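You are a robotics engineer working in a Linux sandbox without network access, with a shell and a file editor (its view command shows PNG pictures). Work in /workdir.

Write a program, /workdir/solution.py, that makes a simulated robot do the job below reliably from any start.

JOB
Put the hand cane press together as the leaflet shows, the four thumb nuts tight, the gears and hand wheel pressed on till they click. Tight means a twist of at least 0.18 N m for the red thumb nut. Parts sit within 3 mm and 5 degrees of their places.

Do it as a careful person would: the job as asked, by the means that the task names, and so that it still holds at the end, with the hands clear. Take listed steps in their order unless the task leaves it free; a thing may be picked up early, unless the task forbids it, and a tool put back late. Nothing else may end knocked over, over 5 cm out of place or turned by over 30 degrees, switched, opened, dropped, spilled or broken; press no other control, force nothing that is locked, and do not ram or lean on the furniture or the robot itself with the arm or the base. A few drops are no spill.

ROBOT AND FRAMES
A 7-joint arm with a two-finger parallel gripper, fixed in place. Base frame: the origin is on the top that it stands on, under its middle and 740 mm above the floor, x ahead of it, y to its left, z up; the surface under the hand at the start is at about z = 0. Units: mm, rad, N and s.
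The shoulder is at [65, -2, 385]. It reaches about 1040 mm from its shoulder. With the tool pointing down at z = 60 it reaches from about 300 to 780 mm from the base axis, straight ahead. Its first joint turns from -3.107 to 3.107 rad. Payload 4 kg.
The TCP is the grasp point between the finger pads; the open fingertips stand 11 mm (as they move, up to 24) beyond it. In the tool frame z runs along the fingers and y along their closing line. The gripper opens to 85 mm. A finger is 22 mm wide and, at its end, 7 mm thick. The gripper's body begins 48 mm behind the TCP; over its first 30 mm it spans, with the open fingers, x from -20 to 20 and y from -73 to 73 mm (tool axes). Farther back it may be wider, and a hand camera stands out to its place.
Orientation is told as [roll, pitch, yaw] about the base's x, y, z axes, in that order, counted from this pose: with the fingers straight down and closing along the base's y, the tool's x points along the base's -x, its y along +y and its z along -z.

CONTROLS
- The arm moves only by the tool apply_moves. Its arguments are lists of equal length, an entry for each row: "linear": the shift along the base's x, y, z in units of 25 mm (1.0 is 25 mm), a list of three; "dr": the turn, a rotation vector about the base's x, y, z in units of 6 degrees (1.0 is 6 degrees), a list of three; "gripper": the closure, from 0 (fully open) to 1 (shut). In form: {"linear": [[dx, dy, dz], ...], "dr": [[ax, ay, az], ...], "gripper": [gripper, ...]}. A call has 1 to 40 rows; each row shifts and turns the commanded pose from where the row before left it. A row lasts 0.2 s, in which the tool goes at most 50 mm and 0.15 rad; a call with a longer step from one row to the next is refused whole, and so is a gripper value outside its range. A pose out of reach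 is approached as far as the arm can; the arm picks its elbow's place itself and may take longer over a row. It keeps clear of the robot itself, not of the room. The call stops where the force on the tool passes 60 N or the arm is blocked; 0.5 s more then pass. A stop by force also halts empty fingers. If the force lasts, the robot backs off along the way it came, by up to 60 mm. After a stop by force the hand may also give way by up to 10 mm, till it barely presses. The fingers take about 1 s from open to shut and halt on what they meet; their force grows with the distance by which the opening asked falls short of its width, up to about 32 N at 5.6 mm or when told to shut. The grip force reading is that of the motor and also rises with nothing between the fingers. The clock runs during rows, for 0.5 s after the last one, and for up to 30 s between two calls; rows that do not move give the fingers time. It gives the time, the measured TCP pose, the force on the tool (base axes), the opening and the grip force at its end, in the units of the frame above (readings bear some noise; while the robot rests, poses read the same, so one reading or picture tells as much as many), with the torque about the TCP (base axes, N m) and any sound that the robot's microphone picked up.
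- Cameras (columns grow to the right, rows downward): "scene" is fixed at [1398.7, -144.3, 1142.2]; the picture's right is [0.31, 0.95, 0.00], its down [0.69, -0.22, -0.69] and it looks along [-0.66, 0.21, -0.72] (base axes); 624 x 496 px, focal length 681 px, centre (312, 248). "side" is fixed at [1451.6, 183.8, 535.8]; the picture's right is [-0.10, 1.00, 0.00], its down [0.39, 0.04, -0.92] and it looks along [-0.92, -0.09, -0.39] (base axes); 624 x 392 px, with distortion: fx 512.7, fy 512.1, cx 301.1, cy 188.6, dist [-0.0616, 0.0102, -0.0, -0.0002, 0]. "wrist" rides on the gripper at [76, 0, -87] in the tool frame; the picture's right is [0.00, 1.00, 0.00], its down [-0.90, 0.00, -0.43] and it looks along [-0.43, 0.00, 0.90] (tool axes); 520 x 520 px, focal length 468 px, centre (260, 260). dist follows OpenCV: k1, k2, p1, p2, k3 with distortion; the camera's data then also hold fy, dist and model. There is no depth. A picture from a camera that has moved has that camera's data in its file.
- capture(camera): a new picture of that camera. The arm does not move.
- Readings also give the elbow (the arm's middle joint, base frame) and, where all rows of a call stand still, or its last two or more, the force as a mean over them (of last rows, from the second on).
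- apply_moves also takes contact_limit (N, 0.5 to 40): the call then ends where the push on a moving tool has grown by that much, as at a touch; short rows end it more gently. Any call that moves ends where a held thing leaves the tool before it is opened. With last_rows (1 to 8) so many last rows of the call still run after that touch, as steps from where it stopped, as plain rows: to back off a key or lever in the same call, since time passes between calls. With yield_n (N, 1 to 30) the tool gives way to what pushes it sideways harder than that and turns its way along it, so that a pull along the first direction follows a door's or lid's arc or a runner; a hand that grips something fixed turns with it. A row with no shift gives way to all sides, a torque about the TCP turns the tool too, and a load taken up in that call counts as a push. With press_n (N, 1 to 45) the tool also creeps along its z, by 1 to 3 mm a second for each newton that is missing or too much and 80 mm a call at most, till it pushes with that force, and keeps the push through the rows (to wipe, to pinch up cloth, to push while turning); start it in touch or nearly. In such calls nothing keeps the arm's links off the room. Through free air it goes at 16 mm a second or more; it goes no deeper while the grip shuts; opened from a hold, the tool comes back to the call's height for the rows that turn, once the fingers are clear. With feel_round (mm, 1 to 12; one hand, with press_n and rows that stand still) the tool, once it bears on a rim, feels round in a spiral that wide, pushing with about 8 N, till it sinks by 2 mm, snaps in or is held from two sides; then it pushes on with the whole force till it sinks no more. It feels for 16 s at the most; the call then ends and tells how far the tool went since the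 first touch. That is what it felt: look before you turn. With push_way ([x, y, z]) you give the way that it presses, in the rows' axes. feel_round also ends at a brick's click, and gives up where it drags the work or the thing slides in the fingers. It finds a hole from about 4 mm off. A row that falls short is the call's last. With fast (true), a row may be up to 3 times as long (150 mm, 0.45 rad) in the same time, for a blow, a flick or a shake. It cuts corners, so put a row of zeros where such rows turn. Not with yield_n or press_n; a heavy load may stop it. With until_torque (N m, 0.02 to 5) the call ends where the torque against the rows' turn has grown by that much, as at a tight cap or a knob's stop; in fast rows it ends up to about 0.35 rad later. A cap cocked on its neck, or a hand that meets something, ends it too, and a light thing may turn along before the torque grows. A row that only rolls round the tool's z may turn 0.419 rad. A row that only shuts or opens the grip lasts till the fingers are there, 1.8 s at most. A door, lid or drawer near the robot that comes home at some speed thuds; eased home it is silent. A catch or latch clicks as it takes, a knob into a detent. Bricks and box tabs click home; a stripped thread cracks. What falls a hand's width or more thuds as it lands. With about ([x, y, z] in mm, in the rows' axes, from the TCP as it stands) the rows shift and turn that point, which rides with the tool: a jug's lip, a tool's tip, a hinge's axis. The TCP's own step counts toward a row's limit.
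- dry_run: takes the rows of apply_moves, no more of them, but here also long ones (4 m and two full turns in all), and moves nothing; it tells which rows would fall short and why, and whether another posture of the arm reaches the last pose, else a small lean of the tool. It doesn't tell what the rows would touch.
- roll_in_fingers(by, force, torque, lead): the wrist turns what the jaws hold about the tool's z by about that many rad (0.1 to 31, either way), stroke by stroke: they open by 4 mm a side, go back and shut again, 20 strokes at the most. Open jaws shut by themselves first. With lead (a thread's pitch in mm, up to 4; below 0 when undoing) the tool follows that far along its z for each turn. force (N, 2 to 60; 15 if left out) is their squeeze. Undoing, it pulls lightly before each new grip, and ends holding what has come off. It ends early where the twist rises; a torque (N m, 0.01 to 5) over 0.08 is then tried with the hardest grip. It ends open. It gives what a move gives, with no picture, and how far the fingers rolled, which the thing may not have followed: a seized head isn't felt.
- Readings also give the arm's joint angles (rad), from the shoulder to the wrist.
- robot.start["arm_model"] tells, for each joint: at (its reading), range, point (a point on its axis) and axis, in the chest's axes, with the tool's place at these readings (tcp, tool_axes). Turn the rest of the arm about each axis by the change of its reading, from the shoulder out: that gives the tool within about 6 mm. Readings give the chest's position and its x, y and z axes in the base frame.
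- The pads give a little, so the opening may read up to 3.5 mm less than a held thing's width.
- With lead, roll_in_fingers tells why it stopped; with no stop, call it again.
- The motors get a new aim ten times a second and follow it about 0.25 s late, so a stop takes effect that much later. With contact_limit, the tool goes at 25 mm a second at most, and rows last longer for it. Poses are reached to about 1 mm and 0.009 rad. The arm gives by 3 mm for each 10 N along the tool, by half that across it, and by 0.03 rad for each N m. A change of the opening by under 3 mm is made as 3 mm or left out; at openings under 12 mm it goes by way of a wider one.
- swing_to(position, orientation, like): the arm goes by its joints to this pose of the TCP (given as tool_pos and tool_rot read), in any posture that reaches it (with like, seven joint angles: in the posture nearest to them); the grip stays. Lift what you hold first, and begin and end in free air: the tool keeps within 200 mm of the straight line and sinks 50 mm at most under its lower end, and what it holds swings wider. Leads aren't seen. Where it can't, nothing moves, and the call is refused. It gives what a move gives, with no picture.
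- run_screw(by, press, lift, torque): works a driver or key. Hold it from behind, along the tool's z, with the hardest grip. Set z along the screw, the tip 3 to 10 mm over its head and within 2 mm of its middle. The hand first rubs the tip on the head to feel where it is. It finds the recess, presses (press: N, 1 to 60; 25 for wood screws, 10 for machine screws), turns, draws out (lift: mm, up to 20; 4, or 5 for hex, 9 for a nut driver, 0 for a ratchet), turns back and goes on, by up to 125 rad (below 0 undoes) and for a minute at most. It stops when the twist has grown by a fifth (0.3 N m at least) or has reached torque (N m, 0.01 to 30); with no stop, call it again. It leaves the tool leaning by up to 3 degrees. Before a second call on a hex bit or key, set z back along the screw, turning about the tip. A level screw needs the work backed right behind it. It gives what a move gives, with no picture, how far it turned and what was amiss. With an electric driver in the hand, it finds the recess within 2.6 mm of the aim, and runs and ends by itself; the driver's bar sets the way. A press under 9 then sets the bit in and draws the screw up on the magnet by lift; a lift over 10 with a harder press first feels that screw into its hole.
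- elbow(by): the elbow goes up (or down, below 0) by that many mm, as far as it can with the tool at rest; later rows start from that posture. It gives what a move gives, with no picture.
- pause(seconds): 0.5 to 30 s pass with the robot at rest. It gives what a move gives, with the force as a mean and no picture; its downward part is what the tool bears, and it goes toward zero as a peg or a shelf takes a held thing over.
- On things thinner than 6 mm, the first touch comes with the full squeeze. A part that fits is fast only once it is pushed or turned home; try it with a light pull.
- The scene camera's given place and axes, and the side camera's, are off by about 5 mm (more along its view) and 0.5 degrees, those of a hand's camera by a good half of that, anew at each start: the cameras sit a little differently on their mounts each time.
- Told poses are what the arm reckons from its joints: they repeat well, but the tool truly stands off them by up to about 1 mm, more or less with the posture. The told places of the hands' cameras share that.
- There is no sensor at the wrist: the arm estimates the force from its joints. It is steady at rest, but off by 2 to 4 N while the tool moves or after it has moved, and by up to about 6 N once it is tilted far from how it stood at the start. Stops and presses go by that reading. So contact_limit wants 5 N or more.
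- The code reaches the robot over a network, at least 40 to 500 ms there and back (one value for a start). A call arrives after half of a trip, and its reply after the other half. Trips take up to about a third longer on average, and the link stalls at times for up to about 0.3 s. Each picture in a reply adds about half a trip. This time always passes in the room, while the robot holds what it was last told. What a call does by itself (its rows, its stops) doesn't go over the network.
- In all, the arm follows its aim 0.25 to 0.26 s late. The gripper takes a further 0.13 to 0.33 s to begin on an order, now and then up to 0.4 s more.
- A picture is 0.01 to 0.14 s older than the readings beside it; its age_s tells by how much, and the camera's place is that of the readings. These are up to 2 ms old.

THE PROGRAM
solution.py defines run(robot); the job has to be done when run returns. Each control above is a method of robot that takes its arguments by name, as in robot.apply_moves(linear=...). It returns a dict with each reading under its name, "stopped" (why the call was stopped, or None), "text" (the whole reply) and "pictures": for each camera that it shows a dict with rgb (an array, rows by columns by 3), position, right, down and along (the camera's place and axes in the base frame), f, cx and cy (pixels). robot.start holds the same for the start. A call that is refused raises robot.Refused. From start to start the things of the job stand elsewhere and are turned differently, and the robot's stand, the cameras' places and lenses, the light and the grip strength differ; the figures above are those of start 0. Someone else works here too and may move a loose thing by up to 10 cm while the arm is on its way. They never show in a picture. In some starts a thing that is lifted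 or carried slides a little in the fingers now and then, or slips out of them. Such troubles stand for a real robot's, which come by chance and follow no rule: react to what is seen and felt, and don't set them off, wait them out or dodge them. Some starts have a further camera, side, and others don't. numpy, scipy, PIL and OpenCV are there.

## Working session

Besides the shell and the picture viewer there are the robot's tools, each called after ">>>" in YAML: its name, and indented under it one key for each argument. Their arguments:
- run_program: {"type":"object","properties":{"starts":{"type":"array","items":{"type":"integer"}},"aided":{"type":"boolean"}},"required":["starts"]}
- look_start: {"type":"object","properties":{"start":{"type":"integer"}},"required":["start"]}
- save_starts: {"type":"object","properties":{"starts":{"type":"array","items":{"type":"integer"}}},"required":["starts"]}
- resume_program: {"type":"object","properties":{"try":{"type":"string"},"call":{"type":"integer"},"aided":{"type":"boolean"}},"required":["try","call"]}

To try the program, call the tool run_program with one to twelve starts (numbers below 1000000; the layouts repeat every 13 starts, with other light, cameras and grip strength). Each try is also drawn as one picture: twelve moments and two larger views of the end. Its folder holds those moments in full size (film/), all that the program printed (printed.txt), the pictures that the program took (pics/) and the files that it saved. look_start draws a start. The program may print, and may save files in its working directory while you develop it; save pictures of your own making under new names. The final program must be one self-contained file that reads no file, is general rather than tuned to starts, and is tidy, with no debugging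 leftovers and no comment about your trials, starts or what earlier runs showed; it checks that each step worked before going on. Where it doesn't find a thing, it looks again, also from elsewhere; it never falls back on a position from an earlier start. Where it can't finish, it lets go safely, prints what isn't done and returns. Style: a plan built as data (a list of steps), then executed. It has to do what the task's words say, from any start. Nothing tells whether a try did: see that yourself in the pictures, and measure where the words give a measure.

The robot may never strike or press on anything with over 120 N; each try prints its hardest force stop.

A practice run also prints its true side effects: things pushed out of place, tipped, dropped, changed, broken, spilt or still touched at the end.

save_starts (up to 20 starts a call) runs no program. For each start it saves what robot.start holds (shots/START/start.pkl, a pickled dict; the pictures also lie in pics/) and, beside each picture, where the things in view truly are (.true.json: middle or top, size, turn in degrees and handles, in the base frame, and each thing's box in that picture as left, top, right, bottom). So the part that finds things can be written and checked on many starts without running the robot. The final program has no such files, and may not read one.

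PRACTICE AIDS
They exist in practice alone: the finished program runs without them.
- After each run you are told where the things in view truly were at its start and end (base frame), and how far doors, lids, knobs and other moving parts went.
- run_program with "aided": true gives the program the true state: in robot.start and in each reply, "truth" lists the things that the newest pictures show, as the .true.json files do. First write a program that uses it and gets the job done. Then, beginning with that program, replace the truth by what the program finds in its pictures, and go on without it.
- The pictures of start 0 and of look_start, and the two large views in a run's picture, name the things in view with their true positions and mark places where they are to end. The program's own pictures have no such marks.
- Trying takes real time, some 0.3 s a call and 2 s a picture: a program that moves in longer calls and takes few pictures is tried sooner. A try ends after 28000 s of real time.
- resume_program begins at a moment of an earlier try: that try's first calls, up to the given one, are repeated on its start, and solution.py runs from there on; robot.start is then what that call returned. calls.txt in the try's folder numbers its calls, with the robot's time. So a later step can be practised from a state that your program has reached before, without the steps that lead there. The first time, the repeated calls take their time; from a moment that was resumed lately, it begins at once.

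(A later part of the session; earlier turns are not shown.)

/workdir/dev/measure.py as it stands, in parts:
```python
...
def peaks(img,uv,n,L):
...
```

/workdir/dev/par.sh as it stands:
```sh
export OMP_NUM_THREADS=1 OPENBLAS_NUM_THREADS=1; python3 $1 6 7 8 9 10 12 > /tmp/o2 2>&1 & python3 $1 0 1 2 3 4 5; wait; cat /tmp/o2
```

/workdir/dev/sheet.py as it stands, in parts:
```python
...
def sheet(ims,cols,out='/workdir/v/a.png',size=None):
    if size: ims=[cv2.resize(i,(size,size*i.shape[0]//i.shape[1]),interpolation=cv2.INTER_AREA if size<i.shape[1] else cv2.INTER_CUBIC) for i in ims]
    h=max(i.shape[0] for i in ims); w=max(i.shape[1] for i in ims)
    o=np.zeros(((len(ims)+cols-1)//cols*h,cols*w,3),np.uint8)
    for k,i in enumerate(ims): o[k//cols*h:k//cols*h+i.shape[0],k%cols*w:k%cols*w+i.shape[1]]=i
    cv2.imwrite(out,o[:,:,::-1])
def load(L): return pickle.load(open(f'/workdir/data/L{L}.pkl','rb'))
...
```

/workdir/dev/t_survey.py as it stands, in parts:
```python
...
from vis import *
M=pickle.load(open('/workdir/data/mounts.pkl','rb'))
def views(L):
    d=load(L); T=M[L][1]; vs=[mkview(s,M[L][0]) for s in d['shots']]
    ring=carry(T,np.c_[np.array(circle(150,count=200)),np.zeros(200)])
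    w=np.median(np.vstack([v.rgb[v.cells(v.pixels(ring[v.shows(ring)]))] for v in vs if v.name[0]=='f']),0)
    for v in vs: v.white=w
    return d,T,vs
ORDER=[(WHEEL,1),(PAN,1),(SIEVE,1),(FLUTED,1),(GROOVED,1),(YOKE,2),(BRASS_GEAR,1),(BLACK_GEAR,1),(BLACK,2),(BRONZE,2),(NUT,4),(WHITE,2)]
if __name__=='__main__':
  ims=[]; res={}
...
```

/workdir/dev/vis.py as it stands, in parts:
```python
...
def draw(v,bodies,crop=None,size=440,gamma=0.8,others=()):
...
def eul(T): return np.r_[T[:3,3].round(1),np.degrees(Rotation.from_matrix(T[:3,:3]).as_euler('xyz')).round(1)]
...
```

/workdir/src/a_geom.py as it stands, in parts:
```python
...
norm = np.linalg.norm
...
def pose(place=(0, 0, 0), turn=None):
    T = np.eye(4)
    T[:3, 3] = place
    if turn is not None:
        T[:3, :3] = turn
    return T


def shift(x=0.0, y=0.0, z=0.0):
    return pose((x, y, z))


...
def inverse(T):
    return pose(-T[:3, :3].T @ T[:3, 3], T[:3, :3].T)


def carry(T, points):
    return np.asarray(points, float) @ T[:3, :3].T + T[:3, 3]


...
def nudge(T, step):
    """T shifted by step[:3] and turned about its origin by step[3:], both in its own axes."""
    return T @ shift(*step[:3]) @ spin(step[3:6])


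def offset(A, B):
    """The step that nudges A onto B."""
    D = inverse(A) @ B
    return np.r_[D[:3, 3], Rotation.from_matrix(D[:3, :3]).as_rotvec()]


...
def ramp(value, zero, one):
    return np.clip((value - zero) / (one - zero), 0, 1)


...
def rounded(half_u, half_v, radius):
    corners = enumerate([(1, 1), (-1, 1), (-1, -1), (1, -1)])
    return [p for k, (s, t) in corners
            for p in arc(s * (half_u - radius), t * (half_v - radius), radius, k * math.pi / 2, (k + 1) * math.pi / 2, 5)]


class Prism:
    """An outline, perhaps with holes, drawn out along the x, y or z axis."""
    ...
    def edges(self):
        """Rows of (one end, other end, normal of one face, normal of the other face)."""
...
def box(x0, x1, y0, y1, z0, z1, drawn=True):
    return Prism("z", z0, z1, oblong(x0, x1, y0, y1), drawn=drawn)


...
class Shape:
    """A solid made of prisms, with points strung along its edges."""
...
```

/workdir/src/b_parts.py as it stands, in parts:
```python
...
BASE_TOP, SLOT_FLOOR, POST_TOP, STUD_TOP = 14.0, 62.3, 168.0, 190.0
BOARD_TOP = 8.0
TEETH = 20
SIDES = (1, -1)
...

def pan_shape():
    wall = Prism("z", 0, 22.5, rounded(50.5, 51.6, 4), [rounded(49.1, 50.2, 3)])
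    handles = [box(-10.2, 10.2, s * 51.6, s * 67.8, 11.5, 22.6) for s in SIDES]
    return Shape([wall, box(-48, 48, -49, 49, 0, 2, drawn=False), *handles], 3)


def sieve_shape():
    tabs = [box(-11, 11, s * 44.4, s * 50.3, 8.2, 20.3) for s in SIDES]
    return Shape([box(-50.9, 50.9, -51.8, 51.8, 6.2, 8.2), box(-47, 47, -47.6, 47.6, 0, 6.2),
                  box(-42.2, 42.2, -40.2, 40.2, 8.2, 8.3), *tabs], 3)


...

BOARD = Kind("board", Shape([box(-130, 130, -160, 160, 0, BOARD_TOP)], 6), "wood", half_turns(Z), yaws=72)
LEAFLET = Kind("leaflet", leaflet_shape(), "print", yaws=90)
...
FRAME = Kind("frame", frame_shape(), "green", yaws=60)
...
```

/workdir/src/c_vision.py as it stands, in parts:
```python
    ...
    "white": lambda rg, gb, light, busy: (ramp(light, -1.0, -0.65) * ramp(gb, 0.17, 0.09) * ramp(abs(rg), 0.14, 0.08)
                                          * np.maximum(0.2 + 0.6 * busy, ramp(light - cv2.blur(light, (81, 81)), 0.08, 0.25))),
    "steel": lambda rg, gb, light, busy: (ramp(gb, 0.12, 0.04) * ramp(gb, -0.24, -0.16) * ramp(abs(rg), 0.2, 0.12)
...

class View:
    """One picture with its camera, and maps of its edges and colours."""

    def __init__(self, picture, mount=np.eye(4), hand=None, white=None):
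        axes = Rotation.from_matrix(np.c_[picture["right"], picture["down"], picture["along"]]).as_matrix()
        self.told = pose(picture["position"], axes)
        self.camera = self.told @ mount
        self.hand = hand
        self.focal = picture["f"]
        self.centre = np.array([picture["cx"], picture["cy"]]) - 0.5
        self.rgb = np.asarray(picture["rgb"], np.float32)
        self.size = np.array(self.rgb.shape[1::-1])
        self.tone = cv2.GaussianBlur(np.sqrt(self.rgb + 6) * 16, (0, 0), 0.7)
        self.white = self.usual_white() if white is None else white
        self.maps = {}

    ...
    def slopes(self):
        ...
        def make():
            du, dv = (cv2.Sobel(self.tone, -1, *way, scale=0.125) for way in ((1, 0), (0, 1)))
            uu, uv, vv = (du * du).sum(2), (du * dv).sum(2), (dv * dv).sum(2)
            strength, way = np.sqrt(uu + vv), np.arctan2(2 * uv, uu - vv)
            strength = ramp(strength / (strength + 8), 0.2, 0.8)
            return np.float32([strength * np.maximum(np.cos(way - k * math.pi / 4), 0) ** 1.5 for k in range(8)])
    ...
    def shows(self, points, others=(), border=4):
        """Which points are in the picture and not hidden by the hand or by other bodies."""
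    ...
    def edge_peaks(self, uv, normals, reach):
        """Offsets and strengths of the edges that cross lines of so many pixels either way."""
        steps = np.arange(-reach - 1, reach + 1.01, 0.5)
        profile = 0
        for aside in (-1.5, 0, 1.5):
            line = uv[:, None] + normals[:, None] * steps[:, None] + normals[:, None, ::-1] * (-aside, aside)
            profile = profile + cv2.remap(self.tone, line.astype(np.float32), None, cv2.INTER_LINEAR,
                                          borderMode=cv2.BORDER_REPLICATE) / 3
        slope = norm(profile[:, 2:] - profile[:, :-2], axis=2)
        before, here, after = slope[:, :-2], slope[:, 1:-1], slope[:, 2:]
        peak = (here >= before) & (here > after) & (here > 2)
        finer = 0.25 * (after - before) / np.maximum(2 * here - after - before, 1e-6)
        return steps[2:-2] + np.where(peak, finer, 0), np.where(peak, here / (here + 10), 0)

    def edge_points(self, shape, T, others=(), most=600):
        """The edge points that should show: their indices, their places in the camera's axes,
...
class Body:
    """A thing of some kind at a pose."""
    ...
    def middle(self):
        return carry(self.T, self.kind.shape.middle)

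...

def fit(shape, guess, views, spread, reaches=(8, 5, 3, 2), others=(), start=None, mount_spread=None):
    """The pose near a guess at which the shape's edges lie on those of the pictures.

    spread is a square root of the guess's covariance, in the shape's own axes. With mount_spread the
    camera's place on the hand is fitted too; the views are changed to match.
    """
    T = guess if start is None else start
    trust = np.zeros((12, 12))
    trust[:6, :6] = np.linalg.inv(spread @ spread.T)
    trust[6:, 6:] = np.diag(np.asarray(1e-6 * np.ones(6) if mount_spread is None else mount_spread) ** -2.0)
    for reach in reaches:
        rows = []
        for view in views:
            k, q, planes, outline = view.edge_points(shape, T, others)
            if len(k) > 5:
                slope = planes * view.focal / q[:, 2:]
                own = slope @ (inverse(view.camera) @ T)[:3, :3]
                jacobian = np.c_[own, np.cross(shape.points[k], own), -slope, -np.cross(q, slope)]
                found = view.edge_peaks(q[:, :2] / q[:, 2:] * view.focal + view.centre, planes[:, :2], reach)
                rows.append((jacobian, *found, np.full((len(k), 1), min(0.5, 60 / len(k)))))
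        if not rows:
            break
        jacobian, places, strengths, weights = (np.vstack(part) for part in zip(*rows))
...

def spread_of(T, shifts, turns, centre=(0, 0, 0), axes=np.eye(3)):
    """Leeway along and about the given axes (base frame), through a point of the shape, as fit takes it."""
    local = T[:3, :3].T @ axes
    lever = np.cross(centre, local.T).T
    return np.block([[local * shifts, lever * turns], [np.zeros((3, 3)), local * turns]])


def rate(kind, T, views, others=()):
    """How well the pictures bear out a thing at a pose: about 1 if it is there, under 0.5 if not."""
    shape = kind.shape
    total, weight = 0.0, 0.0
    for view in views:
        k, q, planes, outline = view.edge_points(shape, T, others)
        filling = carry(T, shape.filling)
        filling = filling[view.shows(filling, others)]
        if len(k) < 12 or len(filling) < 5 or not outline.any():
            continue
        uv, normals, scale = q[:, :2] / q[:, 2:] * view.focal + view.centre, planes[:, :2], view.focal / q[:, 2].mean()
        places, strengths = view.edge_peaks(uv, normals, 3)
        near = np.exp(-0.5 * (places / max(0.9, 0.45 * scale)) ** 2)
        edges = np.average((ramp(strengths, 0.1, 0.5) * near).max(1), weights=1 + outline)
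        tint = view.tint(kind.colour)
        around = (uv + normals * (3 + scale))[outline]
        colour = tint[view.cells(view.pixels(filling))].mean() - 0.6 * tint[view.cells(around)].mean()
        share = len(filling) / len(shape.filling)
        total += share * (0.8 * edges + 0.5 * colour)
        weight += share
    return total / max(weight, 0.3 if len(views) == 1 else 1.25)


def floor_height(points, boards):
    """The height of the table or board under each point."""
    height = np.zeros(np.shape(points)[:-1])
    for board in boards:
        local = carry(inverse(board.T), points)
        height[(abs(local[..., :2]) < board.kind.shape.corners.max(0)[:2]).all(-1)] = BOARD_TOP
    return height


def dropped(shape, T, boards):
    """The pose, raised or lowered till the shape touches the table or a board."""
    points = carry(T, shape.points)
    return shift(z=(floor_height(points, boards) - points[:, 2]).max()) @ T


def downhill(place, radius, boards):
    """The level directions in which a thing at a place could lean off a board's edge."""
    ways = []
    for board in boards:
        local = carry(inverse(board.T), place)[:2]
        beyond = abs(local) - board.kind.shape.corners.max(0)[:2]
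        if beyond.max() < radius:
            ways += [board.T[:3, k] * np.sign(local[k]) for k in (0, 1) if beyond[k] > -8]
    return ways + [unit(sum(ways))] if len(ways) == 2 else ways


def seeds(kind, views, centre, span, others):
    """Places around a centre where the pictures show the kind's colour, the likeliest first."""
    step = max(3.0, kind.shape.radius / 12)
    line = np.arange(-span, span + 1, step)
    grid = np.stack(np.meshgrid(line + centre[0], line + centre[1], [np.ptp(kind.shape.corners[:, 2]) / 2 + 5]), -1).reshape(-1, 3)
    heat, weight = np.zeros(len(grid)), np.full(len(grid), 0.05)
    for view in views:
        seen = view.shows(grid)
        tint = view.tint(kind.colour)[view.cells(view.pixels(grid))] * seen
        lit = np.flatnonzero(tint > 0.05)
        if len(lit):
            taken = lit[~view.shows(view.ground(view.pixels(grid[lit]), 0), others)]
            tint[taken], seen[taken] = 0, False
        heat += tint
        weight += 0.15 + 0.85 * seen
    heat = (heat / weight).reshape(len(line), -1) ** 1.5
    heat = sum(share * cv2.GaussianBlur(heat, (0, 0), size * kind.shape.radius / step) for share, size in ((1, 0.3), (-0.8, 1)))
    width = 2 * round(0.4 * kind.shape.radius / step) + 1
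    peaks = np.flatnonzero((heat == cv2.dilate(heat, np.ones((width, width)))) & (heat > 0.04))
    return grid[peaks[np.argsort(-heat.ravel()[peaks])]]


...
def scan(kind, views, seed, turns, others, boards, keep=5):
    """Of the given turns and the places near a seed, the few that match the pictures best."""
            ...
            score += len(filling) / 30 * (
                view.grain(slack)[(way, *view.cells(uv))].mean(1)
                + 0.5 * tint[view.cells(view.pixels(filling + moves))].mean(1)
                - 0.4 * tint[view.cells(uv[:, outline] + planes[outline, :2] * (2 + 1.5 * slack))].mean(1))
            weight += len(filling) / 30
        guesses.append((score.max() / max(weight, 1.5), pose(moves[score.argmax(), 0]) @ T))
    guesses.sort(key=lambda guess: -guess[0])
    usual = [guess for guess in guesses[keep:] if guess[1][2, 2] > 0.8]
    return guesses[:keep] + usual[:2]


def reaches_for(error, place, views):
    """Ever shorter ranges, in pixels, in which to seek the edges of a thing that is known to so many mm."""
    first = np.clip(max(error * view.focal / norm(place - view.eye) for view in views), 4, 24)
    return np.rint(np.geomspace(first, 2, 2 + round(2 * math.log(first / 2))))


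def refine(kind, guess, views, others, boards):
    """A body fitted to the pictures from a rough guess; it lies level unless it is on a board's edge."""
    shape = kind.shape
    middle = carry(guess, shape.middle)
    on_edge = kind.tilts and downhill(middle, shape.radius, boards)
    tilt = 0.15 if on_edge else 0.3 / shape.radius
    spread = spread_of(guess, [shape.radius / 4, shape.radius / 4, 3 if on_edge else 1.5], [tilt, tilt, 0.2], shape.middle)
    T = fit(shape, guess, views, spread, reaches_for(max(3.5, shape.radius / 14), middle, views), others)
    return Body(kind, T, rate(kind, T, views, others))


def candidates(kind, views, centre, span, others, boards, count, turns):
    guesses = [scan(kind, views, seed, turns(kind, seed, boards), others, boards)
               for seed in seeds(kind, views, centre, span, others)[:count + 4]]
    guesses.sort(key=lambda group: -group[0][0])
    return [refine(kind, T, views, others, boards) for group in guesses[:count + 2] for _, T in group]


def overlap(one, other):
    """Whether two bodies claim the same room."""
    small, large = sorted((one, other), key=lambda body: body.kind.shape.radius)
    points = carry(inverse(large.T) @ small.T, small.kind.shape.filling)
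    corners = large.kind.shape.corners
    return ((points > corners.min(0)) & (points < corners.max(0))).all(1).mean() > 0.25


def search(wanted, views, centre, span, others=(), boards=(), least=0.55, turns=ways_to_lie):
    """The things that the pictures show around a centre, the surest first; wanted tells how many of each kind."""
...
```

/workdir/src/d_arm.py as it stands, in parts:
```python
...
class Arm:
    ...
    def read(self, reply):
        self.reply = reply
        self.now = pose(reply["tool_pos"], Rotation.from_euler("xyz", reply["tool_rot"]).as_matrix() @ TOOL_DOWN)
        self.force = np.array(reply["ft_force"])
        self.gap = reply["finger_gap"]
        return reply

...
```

View /workdir/v/a.png

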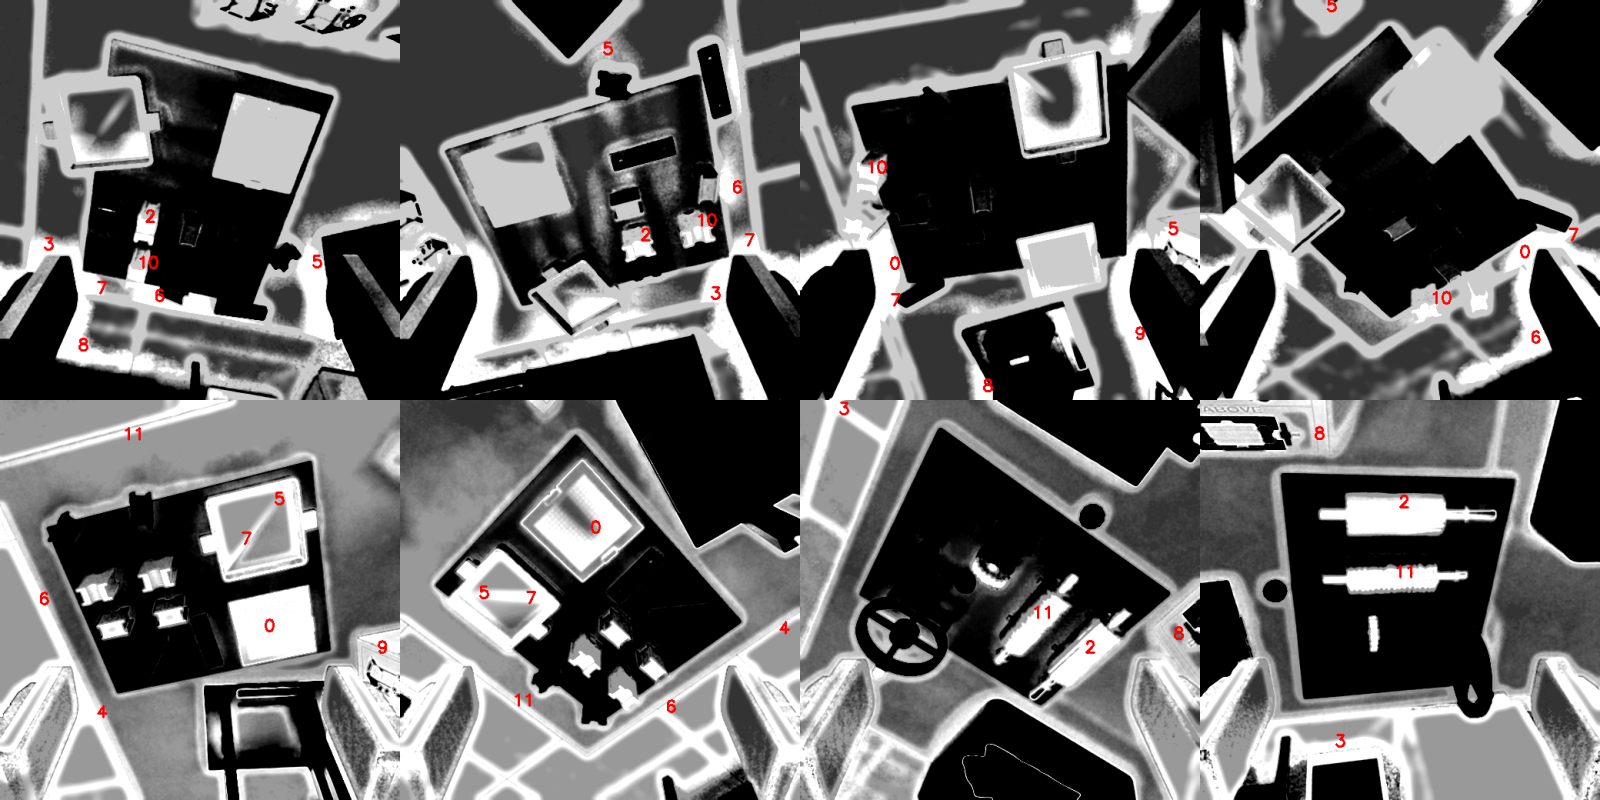

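```bash
cd /workdir && python3 - <<'E'
s=open('src/c_vision.py').read()
s=s.replace("ramp(light - cv2.blur(light, (81, 81)), 0.08, 0.25)","ramp(light - cv2.blur(np.maximum(light, -0.15), (81, 81)), 0.08, 0.2)")
s=s.replace("def seeds(kind, views, centre, span, others):","def seeds(kind, views, centre, span, others, boards):")
s=s.replace('''    return grid[peaks[np.argsort(-heat.ravel()[peaks])]]''','''    nearness = ramp(beyond_boards(grid[peaks], boards), 120, -10)
    return grid[peaks[np.argsort(-heat.ravel()[peaks] * (0.15 + nearness ** 2))]]''')
a=s.index('def floor_height'); b=s.index('def dropped')
s=s[:a]+'''def beyond_boards(points, boards):
    """How far outside the nearest board each point is; below 0 over a board."""
    beyond = np.full(len(points), 1e4)
    for board in boards:
        beyond = np.minimum(beyond, (abs(carry(inverse(board.T), points)[:, :2]) - BOARD_HALF).max(1))
    return beyond


def floor_height(points, boards):
    return BOARD_TOP * (beyond_boards(points, boards) < 0)


'''+s[b:]
s=s.replace("abs(local) - board.kind.shape.corners.max(0)[:2]","abs(local) - BOARD_HALF")
a=s.index('def candidates'); b=s.index('def overlap')
s=s[:a]+'''def candidates(kind, views, centre, span, others, boards, count, turns):
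    """Bodies fitted at one seed after another, till enough of them are sure."""
    found, sure = [], []
    for k, seed in enumerate(seeds(kind, views, centre, span, others, boards)[:count + 14]):
        if len(sure) >= count and k > count:
            break
        guesses = scan(kind, views, seed, turns(kind, seed, boards), others, boards)
        best = max((refine(kind, T, views, others, boards) for T in guesses), key=lambda body: body.rating)
        found.append(best)
        if best.rating > 0.85 and not any(overlap(best, body) for body in sure):
            sure.append(best)
    return found


'''+s[b:]
s=s.replace("    return guesses[:keep] + usual[:2]","    return [T for _, T in guesses[:keep] + usual[:2]]")
open('src/c_vision.py','w').write(s)
s=open('src/b_parts.py').read()
s=s.replace("BOARD_TOP = 8.0\n","BOARD_TOP, BOARD_HALF = 8.0, np.array([130.0, 160.0])\n").replace("Shape([box(-130, 130, -160, 160, 0, BOARD_TOP)], 6)","Shape([box(-130, 130, -160, 160, 0, BOARD_TOP)], 6)")
open('src/b_parts.py','w').write(s)
E
bash dev/par.sh dev/t_survey.py | sed 's/| hand.*| juice/| juice/'
```

```text
0 | [0.88, 0.81] | juice 79 | pulp  95 | flute 98 | groov 86 | yoke 105 95 | brass 89 | bronz 100 96 | black 83 | black 95 91 | thumb 107 106 106 94 !!2mm 35v44 | white 91 90 | 29
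1 | [0.94, 0.86] | juice 78 | pulp  86 | flute 90 | groov 92 | yoke 106 104 | brass 99 | bronz 99 96 | black 94 | black 94 91 | thumb 113 110 109 108 | white 79 78 | 31
2 | [1.0, 0.9] | juice 89 | pulp  106 | flute 99 | groov 96 | yoke 118 116 | brass 108 | bronz 110 107 | black 102 | black 105 103 | thumb 119 117 116 115 | white 95 86 | 16
3 | [0.94, 0.82] | juice 89 | pulp  102 | flute 102 | groov 97 | yoke 114 113 | brass 103 | bronz 107 106 | black 100 | black 106 103 | thumb 116 116 114 113 | white 93 92 | 20
4 | [0.92, 0.81] | juice 91 | pulp  100 | flute 100 | groov 99 | yoke 118 112 | brass 107 | bronz 112 108 | black 99 | black 110 105 | thumb 118 116 116 95 !!5mm 1v16 | white 94 92 | 19
5 | [0.96, 0.9] | juice 87 | pulp  97 | flute 101 | groov 98 | yoke 112 105 | brass 103 | bronz 101 101 | black 96 | black 102 101 | thumb 112 112 112 110 | white 88 86 | 21
6 | [0.98, 0.88] | juice 77 !!4mm 7v0 | pulp  102 | flute 95 | groov 94 | yoke 111 108 | brass 99 | bronz 103 88 | black 98 | black 100 96 | thumb 113 112 110 109 | white 86 76 | 36
7 | [0.83, 0.79] | juice 85 | pulp  104 | flute 97 | groov 95 | yoke 114 112 | brass 103 | bronz 109 98 | black 95 | black 108 96 | thumb 115 115 114 92 | white 92 91 | 20
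8 | [0.93, 0.85] | juice 75 | pulp  79 | flute 94 | groov 91 | yoke 109 105 | brass 98 | bronz 97 96 | black 91 | black 92 91 | thumb 110 109 108 106 !!2mm 6v0 | white 78 66 | 36
9 | [0.94, 0.76] | juice 71 !!5mm 6v6 | pulp  79 | flute 89 | groov 85 | yoke 100 97 | brass 94 | bronz 92 91 | black 85 | black 85 85 | thumb 106 102 101 100 | white 70 63 | 55
10 | [0.96, 0.91] | juice 85 | pulp  100 | flute 93 | groov 96 | yoke 108 104 | brass 109 | bronz 107 106 | black 102 | black 103 102 | thumb 117 117 117 116 | white 90 89 | 18
12 | [0.95, 0.86] | juice 75 | pulp  91 | flute 87 | groov 90 | yoke 101 99 | brass 97 | bronz 94 93 | black 88 | black 93 87 | thumb 112 107 106 100 | white 72 62 !!4mm 8v14 | 42
```

```bash
cd /workdir
cat > dev/t_close.py <<'E'
import sys; sys.path.insert(0,'/workdir/dev')
from t_survey import *
K={k.name:k for k,_ in ORDER}; K['frame']=FRAME
ims=[]
for a in sys.argv[1:]:
    L,n,i=a.split(':'); L=int(L); d,T,vs=views(L); f=pickle.load(open(f'/workdir/data/found{L}.pkl','rb')); bs=[Body(K[n_],T_) for n_,T_ in f[0]]; boards=[Body(BOARD,t) for t in f[1]]
    b=[b for b in bs if n in b.kind.name][int(i)]; ot=[o for o in bs if o is not b]
    cv=sorted([v for v in vs if v.shows(b.middle[None],border=40)[0]],key=lambda v:norm(v.eye-b.middle))[:3]
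    r=search({b.kind:1},cv,b.middle,30,ot,boards)[0]; print(a,eul(b.T),eul(r.T),round(r.rating,2))
    ims.append(draw(cv[0],[r],crop=r,size=450))
sheet(ims,4)
E
python3 dev/t_close.py 2:pan:0 6:pan:0 2:sieve:0 4:nut:3 2:grooved:0 2:fluted:0 9:white:0 0:nut:3
```

```text
2:pan:0 [ 252.9 -268.2    8.     0.1   -0.1   45.2] [ 253.4 -268.8    8.7   -0.1   -0.    45.2] 0.84
6:pan:0 [313.5 -54.1   5.3   6.6  -2.6  12. ] [314.8 -57.3   9.   -0.5  -0.6  12.2] 0.71
2:sieve:0 [ 350.  -170.5    7.3    0.    -0.    45.2] [ 350.  -171.9    9.4   -0.4    0.4   45. ] 1.0
4:nut:3 [774.3 -38.7  21.5 178.8  -0.  174.9] [774.7 -38.5   1.1   2.5   4.   -2. ] 0.99
2:grooved:0 [726.5 156.3  28.   -0.   -0.1  45.3] [727.5 154.7  31.3  -0.    0.1  45.2] 0.85
2:fluted:0 [672.7 209.3  28.5  -0.   -0.   45.2] [673.6 208.2  30.1   0.   -0.1  44.9] 0.88
9:white:0 [ 418.  -331.8    7.1    0.2    0.1   46.3] [ 418.7 -332.5    7.5    0.1    0.2   45.7] 0.65
0:nut:3 [ 343.7  529.1    4.9   -0.3  -34.8 -127.7] [ 343.4  528.6    5.4   -0.4  -34.9 -127. ] 0.82
```

View /workdir/v/a.png

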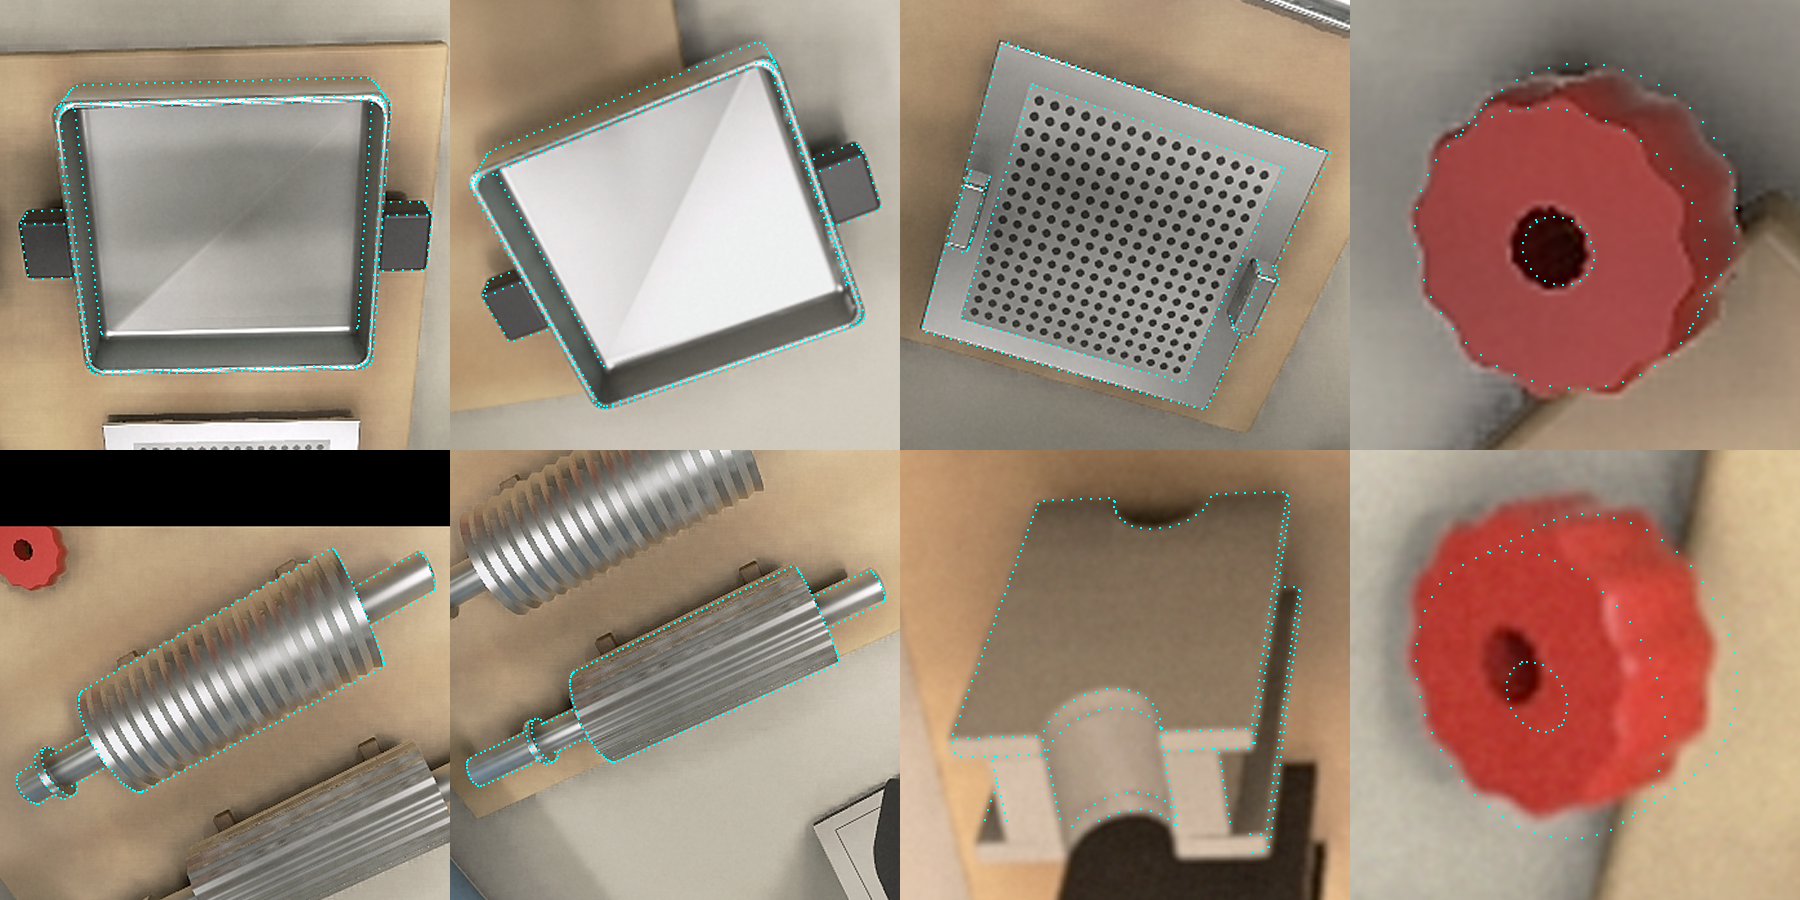

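```bash
cd /workdir && python3 - <<'E'
s=open('src/c_vision.py').read()
a=s.index('def fit('); b=s.index('def spread_of')
s=s[:a]+'''def fit(shape, guess, views, spread, reaches=(8, 5, 3, 2), others=(), mount_spread=None):
    """The pose near a guess at which the shape's edges lie on those of the pictures, and that pose
    as each picture has it (the arm tells a camera's place to about a millimetre only).

    spread is a square root of the guess's covariance, in the shape's own axes. With mount_spread the
    camera's place on the hand is fitted too, and the views are changed to match.
    """
    T, count = guess, len(views)
    slips = np.zeros((count, 3))
    slack = [0.001 if count == 1 else 0.2 + 0.002 * norm(view.eye - guess[:3, 3]) for view in views]
    sigmas = np.r_[np.ones(6), np.full(6, 1e-6) if mount_spread is None else mount_spread, np.repeat(slack, 3)]
    trust = np.diag(sigmas ** -2.0)
    trust[:6, :6] = np.linalg.inv(spread @ spread.T)
    for reach in reaches:
        rows = []
        for n, view in enumerate(views):
            k, q, planes, _ = view.edge_points(shape, pose(slips[n]) @ T, others)
            if len(k) > 5:
                slope = planes * view.focal / q[:, 2:]
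                own = slope @ (inverse(view.camera) @ T)[:3, :3]
                jacobian = np.c_[own, np.cross(shape.points[k], own), -slope, -np.cross(q, slope), np.zeros((len(k), 3 * count))]
                jacobian[:, 12 + 3 * n:15 + 3 * n] = slope @ view.camera[:3, :3].T
                found = view.edge_peaks(q[:, :2] / q[:, 2:] * view.focal + view.centre, planes[:, :2], reach)
                rows.append((jacobian, *found, np.full((len(k), 1), min(0.5, 60 / len(k)))))
        if not rows:
            break
        jacobian, places, strengths, weights = (np.vstack(part) for part in zip(*rows))
        remount = np.zeros(6) if mount_spread is None else offset(views[0].camera, views[0].told)
        pull = trust @ np.r_[offset(T, guess), remount, -slips.ravel()]
        step = np.zeros(len(pull))
        for blur in np.geomspace(reach / 2, max(reach / 5, 0.6), 6):
            votes = strengths * np.exp(-0.5 * ((places - (jacobian @ step)[:, None]) / blur) ** 2)
            total = votes.sum(1)
            weighted = jacobian * (weights[:, 0] * total / (total + 0.15) / blur ** 2)[:, None]
            step = np.linalg.solve(weighted.T @ jacobian + trust,
                                   weighted.T @ ((votes * places).sum(1) / (total + 1e-9)) + pull)
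        T = nudge(T, step[:6])
        slips += step[12:].reshape(-1, 3)
        if mount_spread is not None:
            for view in views:
                view.camera = nudge(view.camera, step[6:12])
    return T, [pose(slip) @ T for slip in slips]


'''+s[b:]
s=s.replace('''def rate(kind, T, views, others=()):
    """How well the pictures bear out a thing at a pose: about''','''def rate(kind, poses, views, others=()):
    """How well the pictures bear out a thing at its pose in each: about''').replace('''    for view in views:
        k, q, planes, outline = view.edge_points(shape, T, others)
        filling''','''    for T, view in zip(poses, views):
        k, q, planes, outline = view.edge_points(shape, T, others)
        filling''')
s=s.replace('''    T = fit(shape, guess, views, spread, reaches_for(max(3.5, shape.radius / 14), middle, views), others)
    return Body(kind, T, rate(kind, T, views, others))''','''    T, poses = fit(shape, guess, views, spread, reaches_for(max(3.5, shape.radius / 14), middle, views), others)
    return Body(kind, T, rate(kind, poses, views, others))''')
open('src/c_vision.py','w').write(s)
s=open('src/b_parts.py').read()
a=s.index('def pan_shape'); b=s.index('def sieve_shape')
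s=s[:a]+'''def pan_shape(a=45.3, b=46.3, f=1.4):
    rim = Prism("z", 21, 22.5, rounded(50.5, 51.6, 4), [rounded(49.1, 50.2, 3)])
    wall = [Prism("z", low, low + 7, rounded(out, out + 1, 3), [rounded(out - 1, out, 2)], drawn=False)
            for low, out in ((0, 47.2), (7, 48.4), (14, 49.8))]
    handles = [box(-10.2, 10.2, s * 51.6, s * 67.8, 11.5, 22.6) for s in SIDES]
    return Shape([rim, box(-a, a, -b, b, f-.1, f), *wall, *handles], 3)


'''+s[b:]
open('src/b_parts.py','w').write(s)
E
cat > dev/t_foc.py <<'E'
import sys; sys.path.insert(0,'/workdir/dev')
from t_survey import *
for L in LS:
    r=[]
    for df in (-.012,-.006,0,.006,.012):
        d,T,vs=views(L); vs=[v for v in vs if v.name[0]=='f']
        for v in vs: v.focal*=1+df
        T2,P=fit(FRAME.shape,T,vs,spread_of(T,[10,10,.3],[.001,.001,.1]),(5,3,2,2,2),mount_spread=[3,3,5,.006,.006,.006])
        r.append((round(float(rate(FRAME,P,vs)),3),round(float(offset(vs[0].told,vs[0].camera)[2]),1)))
    print(L,vs[0].focal/1.012,r)
E
python3 dev/t_foc.py;  python3 dev/t_close.py 2:pan:0 6:pan:0 4:nut:3 0:nut:3
```

```text
0 467.8 [(0.929, 1.1), (0.941, -0.9), (0.95, -2.8), (0.958, -4.7), (0.962, -6.6)]
1 467.8 [(0.907, -1.6), (0.914, -3.5), (0.921, -5.3), (0.926, -7.2), (0.926, -9.0)]
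2 467.8 [(0.989, 6.4), (0.999, 4.3), (1.005, 2.5), (1.009, 0.6), (1.012, -1.3)]
3 467.8 [(0.986, -1.6), (0.987, -3.5), (0.99, -5.4), (0.999, -7.2), (1.002, -9.1)]
4 467.8 [(0.975, 1.5), (0.982, -0.4), (0.988, -2.5), (0.988, -4.4), (0.993, -6.3)]
5 467.8 [(0.964, 5.2), (0.979, 3.5), (0.988, 1.6), (0.992, -0.3), (0.995, -2.2)]
6 467.8 [(0.949, 1.9), (0.959, -0.1), (0.97, -2.0), (0.98, -3.8), (0.983, -5.8)]
7 467.8 [(0.945, 0.3), (0.949, -1.6), (0.951, -3.9), (0.952, -6.0), (0.957, -8.0)]
8 467.8 [(0.904, -5.1), (0.913, -6.9), (0.919, -8.8), (0.919, -10.7), (0.918, -12.5)]
9 467.8 [(0.897, 0.9), (0.907, -1.0), (0.916, -2.9), (0.918, -4.7), (0.924, -6.6)]
10 467.8 [(0.992, 2.3), (1.006, 0.6), (1.009, -1.4), (1.015, -3.3), (1.016, -5.2)]
12 467.8 [(0.906, 4.0), (0.921, 2.1), (0.932, 0.2), (0.943, -1.7), (0.95, -3.6)]
2:pan:0 [ 252.9 -268.2    8.     0.1   -0.1   45.2] [ 253.2 -268.6    8.8   -0.    -0.2   45.1] 0.93
6:pan:0 [313.5 -54.1   5.3   6.6  -2.6  12. ] [313.7 -57.1   8.8   0.2  -0.2  11.9] 0.81
4:nut:3 [774.3 -38.7  21.5 178.8  -0.  174.9] [770.2 -38.1   5.2  -0.7 -26.1 170. ] 1.02
0:nut:3 [ 343.7  529.1    4.9   -0.3  -34.8 -127.7] [ 345.   529.2   10.    -1.   -29.4 -162.8] 0.87
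```

View /workdir/v/a.png

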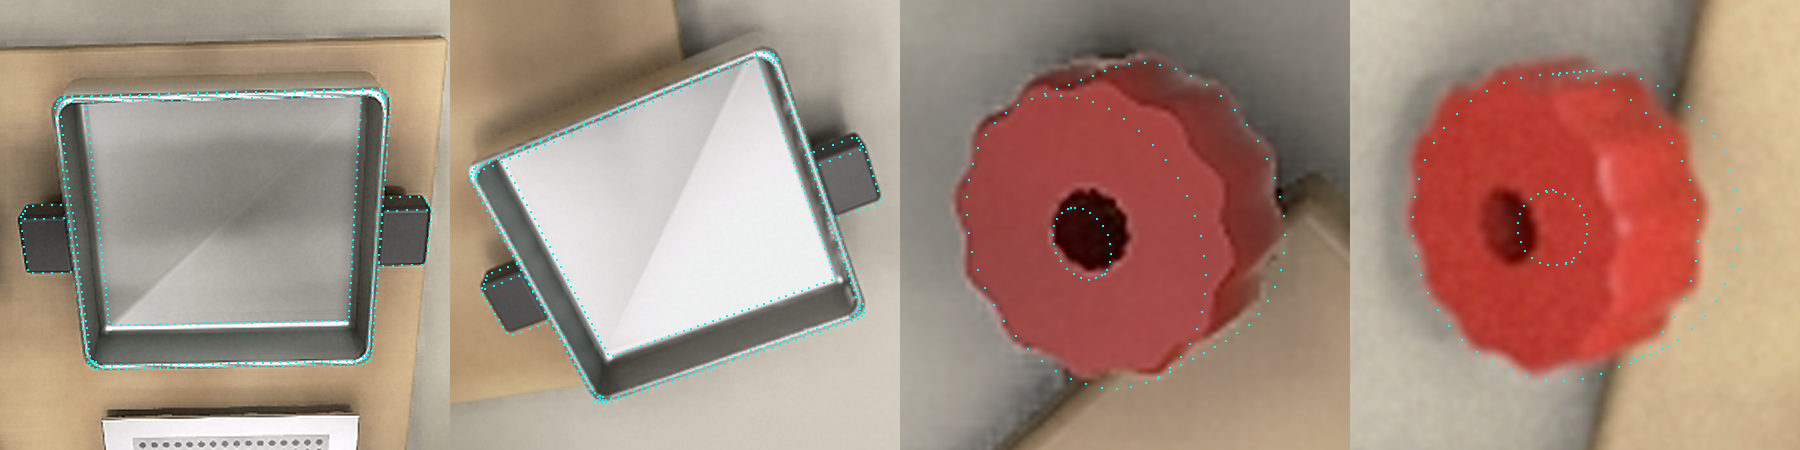

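```bash
cd /workdir && cat > dev/joint.py <<'E'
import sys; sys.path.insert(0,'/workdir/dev')
from t_survey import *
def joint(build,par,sets,iters=4,mount=False,reach=2,zs=.3,fixed=()):
    """sets: list of dict(T,views,others)"""
    keys=[k for k in par if k not in fixed]; P=len(keys)
    for it in range(iters):
        sh=build(**par); dP=[]
        for k in keys:
            e=build(**{**par,k:par[k]+.01}).edges[sh.index]; dP.append((e[:,0]+sh.share*(e[:,1]-e[:,0])-sh.points)/.01)
        H=np.eye(P)/1.0; g=np.zeros(P); rms=[]
        for S in sets:
            vs=S['views']; n=len(vs); G=S.setdefault('G',S['T']); sp=spread_of(G,[4,4,zs],[.001,.001,.1]); ms=[3,3,4,.005,.005,.005] if mount else None
            Gs=shift(z=G[2,3]-S['T'][2,3])@S['T']
            T,Ps=fit(sh,Gs,vs,sp,(4,3,2,2),S['others'],ms); S['T']=T
            rows=[]; N=12+3*n
            for i,(v,Tv) in enumerate(zip(vs,Ps)):
                k,q,pl,_=v.edge_points(sh,Tv,S['others'],most=1500)
                if len(k)<6: continue
                sl=pl*v.focal/q[:,2:]; own=sl@(inverse(v.camera)@T)[:3,:3]
                J=np.c_[own,np.cross(sh.points[k],own),-sl,-np.cross(q,sl),np.zeros((len(k),3*n)),np.array([(d[k]*own).sum(1) for d in dP]).T]; J[:,12+3*i:15+3*i]=sl@v.camera[:3,:3].T
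                s,st=v.edge_peaks(q[:,:2]/q[:,2:]*v.focal+v.centre,pl[:,:2],3); w=st*np.exp(-.5*(s/.9)**2); tot=w.sum(1)
                rows.append((J,(w*s).sum(1)/(tot+1e-9),tot/(tot+.15)*min(.5,100/len(k))/.36))
            J=np.vstack([r[0] for r in rows]); r=np.concatenate([r[1] for r in rows]); w=np.concatenate([r[2] for r in rows]); rms.append(np.sqrt(np.average(r**2,weights=w)))
            tr=np.diag(np.r_[np.ones(6),ms or [1e-6]*6,np.repeat([.2+.002*norm(v.eye-T[:3,3]) for v in vs],3),np.full(P,1e6)]**-2.); tr[:6,:6]=np.linalg.inv(sp@sp.T)
            x0=np.r_[offset(T,Gs),offset(vs[0].camera,vs[0].told)*mount,-np.concatenate([(p-T)[:3,3] for p in Ps]),np.zeros(P)]
            A=J.T@(J*w[:,None])+tr; b=J.T@(w*r)+tr@x0; K=np.linalg.solve(A[:N,:N],np.c_[A[:N,N:],b[:N]])
            H+=A[N:,N:]-A[N:,:N]@K[:,:-1]; g+=b[N:]-A[N:,:N]@K[:,-1]
        dx=np.linalg.solve(H,g)
        for k,d in zip(keys,dx): par[k]+=1.5*d if it<iters-2 else d
    print('rms',np.mean(rms).round(3),{k:f'{par[k]:.2f}±{s:.2f}' for k,s in zip(keys,np.sqrt(np.diag(np.linalg.inv(H))))})
    return par
if __name__=='__main__':
    def fr(a=95,b=85,z0=2.2,z1=14,xi=58,xo=71.6,wf=60,sf=62.3,wy=39.2,yi=15.2,yo=39,top=168,st=189.5,sr=2.7,sx=64.8,sy=27,rx=44.8,r0=54.5,r1=59,rz=20.3,lx=45.5,l0=83,l1=70.2):
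        P=[box(-a,a,-b,b,z0,z1),box(-lx,lx,-l0,-l1,z1,z1+.2)]
        for s in SIDES:
            P+=[Prism('x',s*xi,s*xo,[(-wf,z1),(wf,z1),(wy,sf),(-wy,sf)]),box(-rx,rx,s*r0,s*r1,z1,rz)]
            for t in SIDES: P+=[box(s*xi,s*xo,t*yi,t*yo,sf,top),rod('z',top,st,sr,s*sx,t*sy,count=16)]
        return Shape(P,3)
    import inspect
    par={k:float(p.default) for k,p in inspect.signature(fr).parameters.items()}
    sets=[]
    for L in LS:
        d,T,vs=views(L); pts=carry(T,FRAME.shape.filling); sets.append(dict(T=shift(z=-T[2,3])@T,views=[v for v in vs if v.shows(pts).mean()>.25],others=()))
    joint(fr,par,sets,6,True)
    ms=np.array([offset(S['views'][0].told,S['views'][0].camera) for S in sets]); print([len(S['views']) for S in sets],ms.mean(0).round(4),ms.std(0).round(4),np.round([S['T'][2,3] for S in sets],2))
    pickle.dump({L:(inverse(S['views'][0].told)@S['views'][0].camera,S['T']) for L,S in zip(LS,sets)},open('/workdir/data/mounts.pkl','wb'))
E
time python3 dev/joint.py
```

```text
rms 0.397 {'a': '94.54±0.09', 'b': '84.55±0.08', 'z0': '3.78±0.40', 'z1': '14.55±0.40', 'xi': '57.36±0.06', 'xo': '70.70±0.07', 'wf': '59.68±0.12', 'sf': '62.89±0.39', 'wy': '38.87±0.08', 'yi': '15.40±0.03', 'yo': '38.65±0.04', 'top': '167.48±0.39', 'st': '187.98±0.39', 'sr': '2.75±0.02', 'sx': '63.93±0.07', 'sy': '26.96±0.04', 'rx': '44.48±0.09', 'r0': '54.03±0.06', 'r1': '58.94±0.06', 'rz': '21.04±0.40', 'lx': '45.40±0.10', 'l0': '82.91±0.09', 'l1': '69.57±0.08'}
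[5, 5, 4, 5, 7, 5, 4, 6, 4, 5, 7, 7] [-0.4775  0.0302  0.2641  0.0003 -0.0002  0.0006] [1.3316 1.4783 2.9276 0.0022 0.0021 0.0027] [-0.   -0.01  0.02  0.    0.    0.02  0.01 -0.01 -0.03  0.01  0.01 -0.  ]
real	0m9.175s
user	0m16.266s
sys	0m0.320s
```

```bash
cd /workdir && python3 - <<'E'
s=open('src/c_vision.py').read()
s=s.replace('''        self.tone = cv2.GaussianBlur(np.sqrt(self.rgb + 6) * 16, (0, 0), 0.7)
''','''        self.light = cv2.GaussianBlur((self.rgb + 6) ** GAMMA, (0, 0), 0.7)
''')
s=s.replace("cv2.remap(self.tone, line","cv2.remap(self.light, line")
s=s.replace("cv2.Sobel(self.tone, -1,","cv2.Sobel(tone_of(self.light), -1,")
s=s.replace('''        peak = (here >= before) & (here > after) & (here > 2)
''','''        tone = tone_of(profile)
        contrast = norm(tone[:, 3:-1] - tone[:, 1:-3], axis=2)
        peak = (here >= before) & (here > after) & (contrast > 2)
''').replace("np.where(peak, here / (here + 10), 0)","np.where(peak, contrast / (contrast + 10), 0)")
s=s.replace('''class View:''','''GAMMA = float(__import__("os").environ.get("G", 2.2))


def tone_of(light):
    """Light on a scale on which the camera's grain is alike in dark and bright places."""
    return 16 * light ** (0.5 / GAMMA)


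class View:''')
open('src/c_vision.py','w').write(s)
E
export OMP_NUM_THREADS=1 OPENBLAS_NUM_THREADS=1; for g in 1.0 1.6 2.2; do G=$g python3 dev/joint.py | sed "s/'//g;s/±[0-9.]*//g"; done
```

```text
rms 0.403 {a: 94.58, b: 84.59, z0: 3.72, z1: 14.68, xi: 57.35, xo: 70.73, wf: 59.75, sf: 63.04, wy: 38.89, yi: 15.36, yo: 38.70, top: 167.55, st: 187.97, sr: 2.72, sx: 63.93, sy: 26.96, rx: 44.49, r0: 54.10, r1: 58.89, rz: 21.13, lx: 45.28, l0: 82.64, l1: 69.66}
[5, 5, 4, 5, 7, 5, 4, 6, 4, 5, 7, 7] [-0.475  -0.029   0.2366  0.0001 -0.0002  0.0006] [1.3367 1.4746 2.9178 0.0022 0.0021 0.0027] [-0.   -0.01  0.02 -0.    0.    0.02  0.01 -0.01 -0.03  0.01  0.01  0.  ]
rms 0.411 {a: 94.61, b: 84.61, z0: 3.72, z1: 14.85, xi: 57.33, xo: 70.75, wf: 59.82, sf: 63.30, wy: 38.89, yi: 15.33, yo: 38.75, top: 167.61, st: 187.98, sr: 2.67, sx: 63.97, sy: 26.94, rx: 44.46, r0: 54.16, r1: 58.83, rz: 21.27, lx: 45.14, l0: 82.40, l1: 69.80}
[5, 5, 4, 5, 7, 5, 4, 6, 4, 5, 7, 7] [-0.4789 -0.1334  0.2569 -0.0002 -0.0002  0.0006] [1.3314 1.459  2.8798 0.0023 0.0021 0.0027] [-0.   -0.01  0.02 -0.    0.    0.02  0.01 -0.01 -0.02  0.01  0.01  0.  ]
rms 0.422 {a: 94.66, b: 84.66, z0: 3.72, z1: 14.93, xi: 57.33, xo: 70.78, wf: 59.91, sf: 63.47, wy: 38.89, yi: 15.30, yo: 38.79, top: 167.65, st: 187.98, sr: 2.62, sx: 64.01, sy: 26.92, rx: 44.40, r0: 54.22, r1: 58.78, rz: 21.35, lx: 45.03, l0: 82.21, l1: 69.93}
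[5, 5, 4, 5, 7, 5, 4, 6, 4, 5, 7, 7] [-0.5084 -0.2206  0.2622 -0.0004 -0.0001  0.0006] [1.3283 1.4676 2.8578 0.0022 0.0021 0.0027] [-0.   -0.01  0.02  0.    0.    0.02  0.01 -0.01 -0.02  0.01  0.01  0.  ]
```

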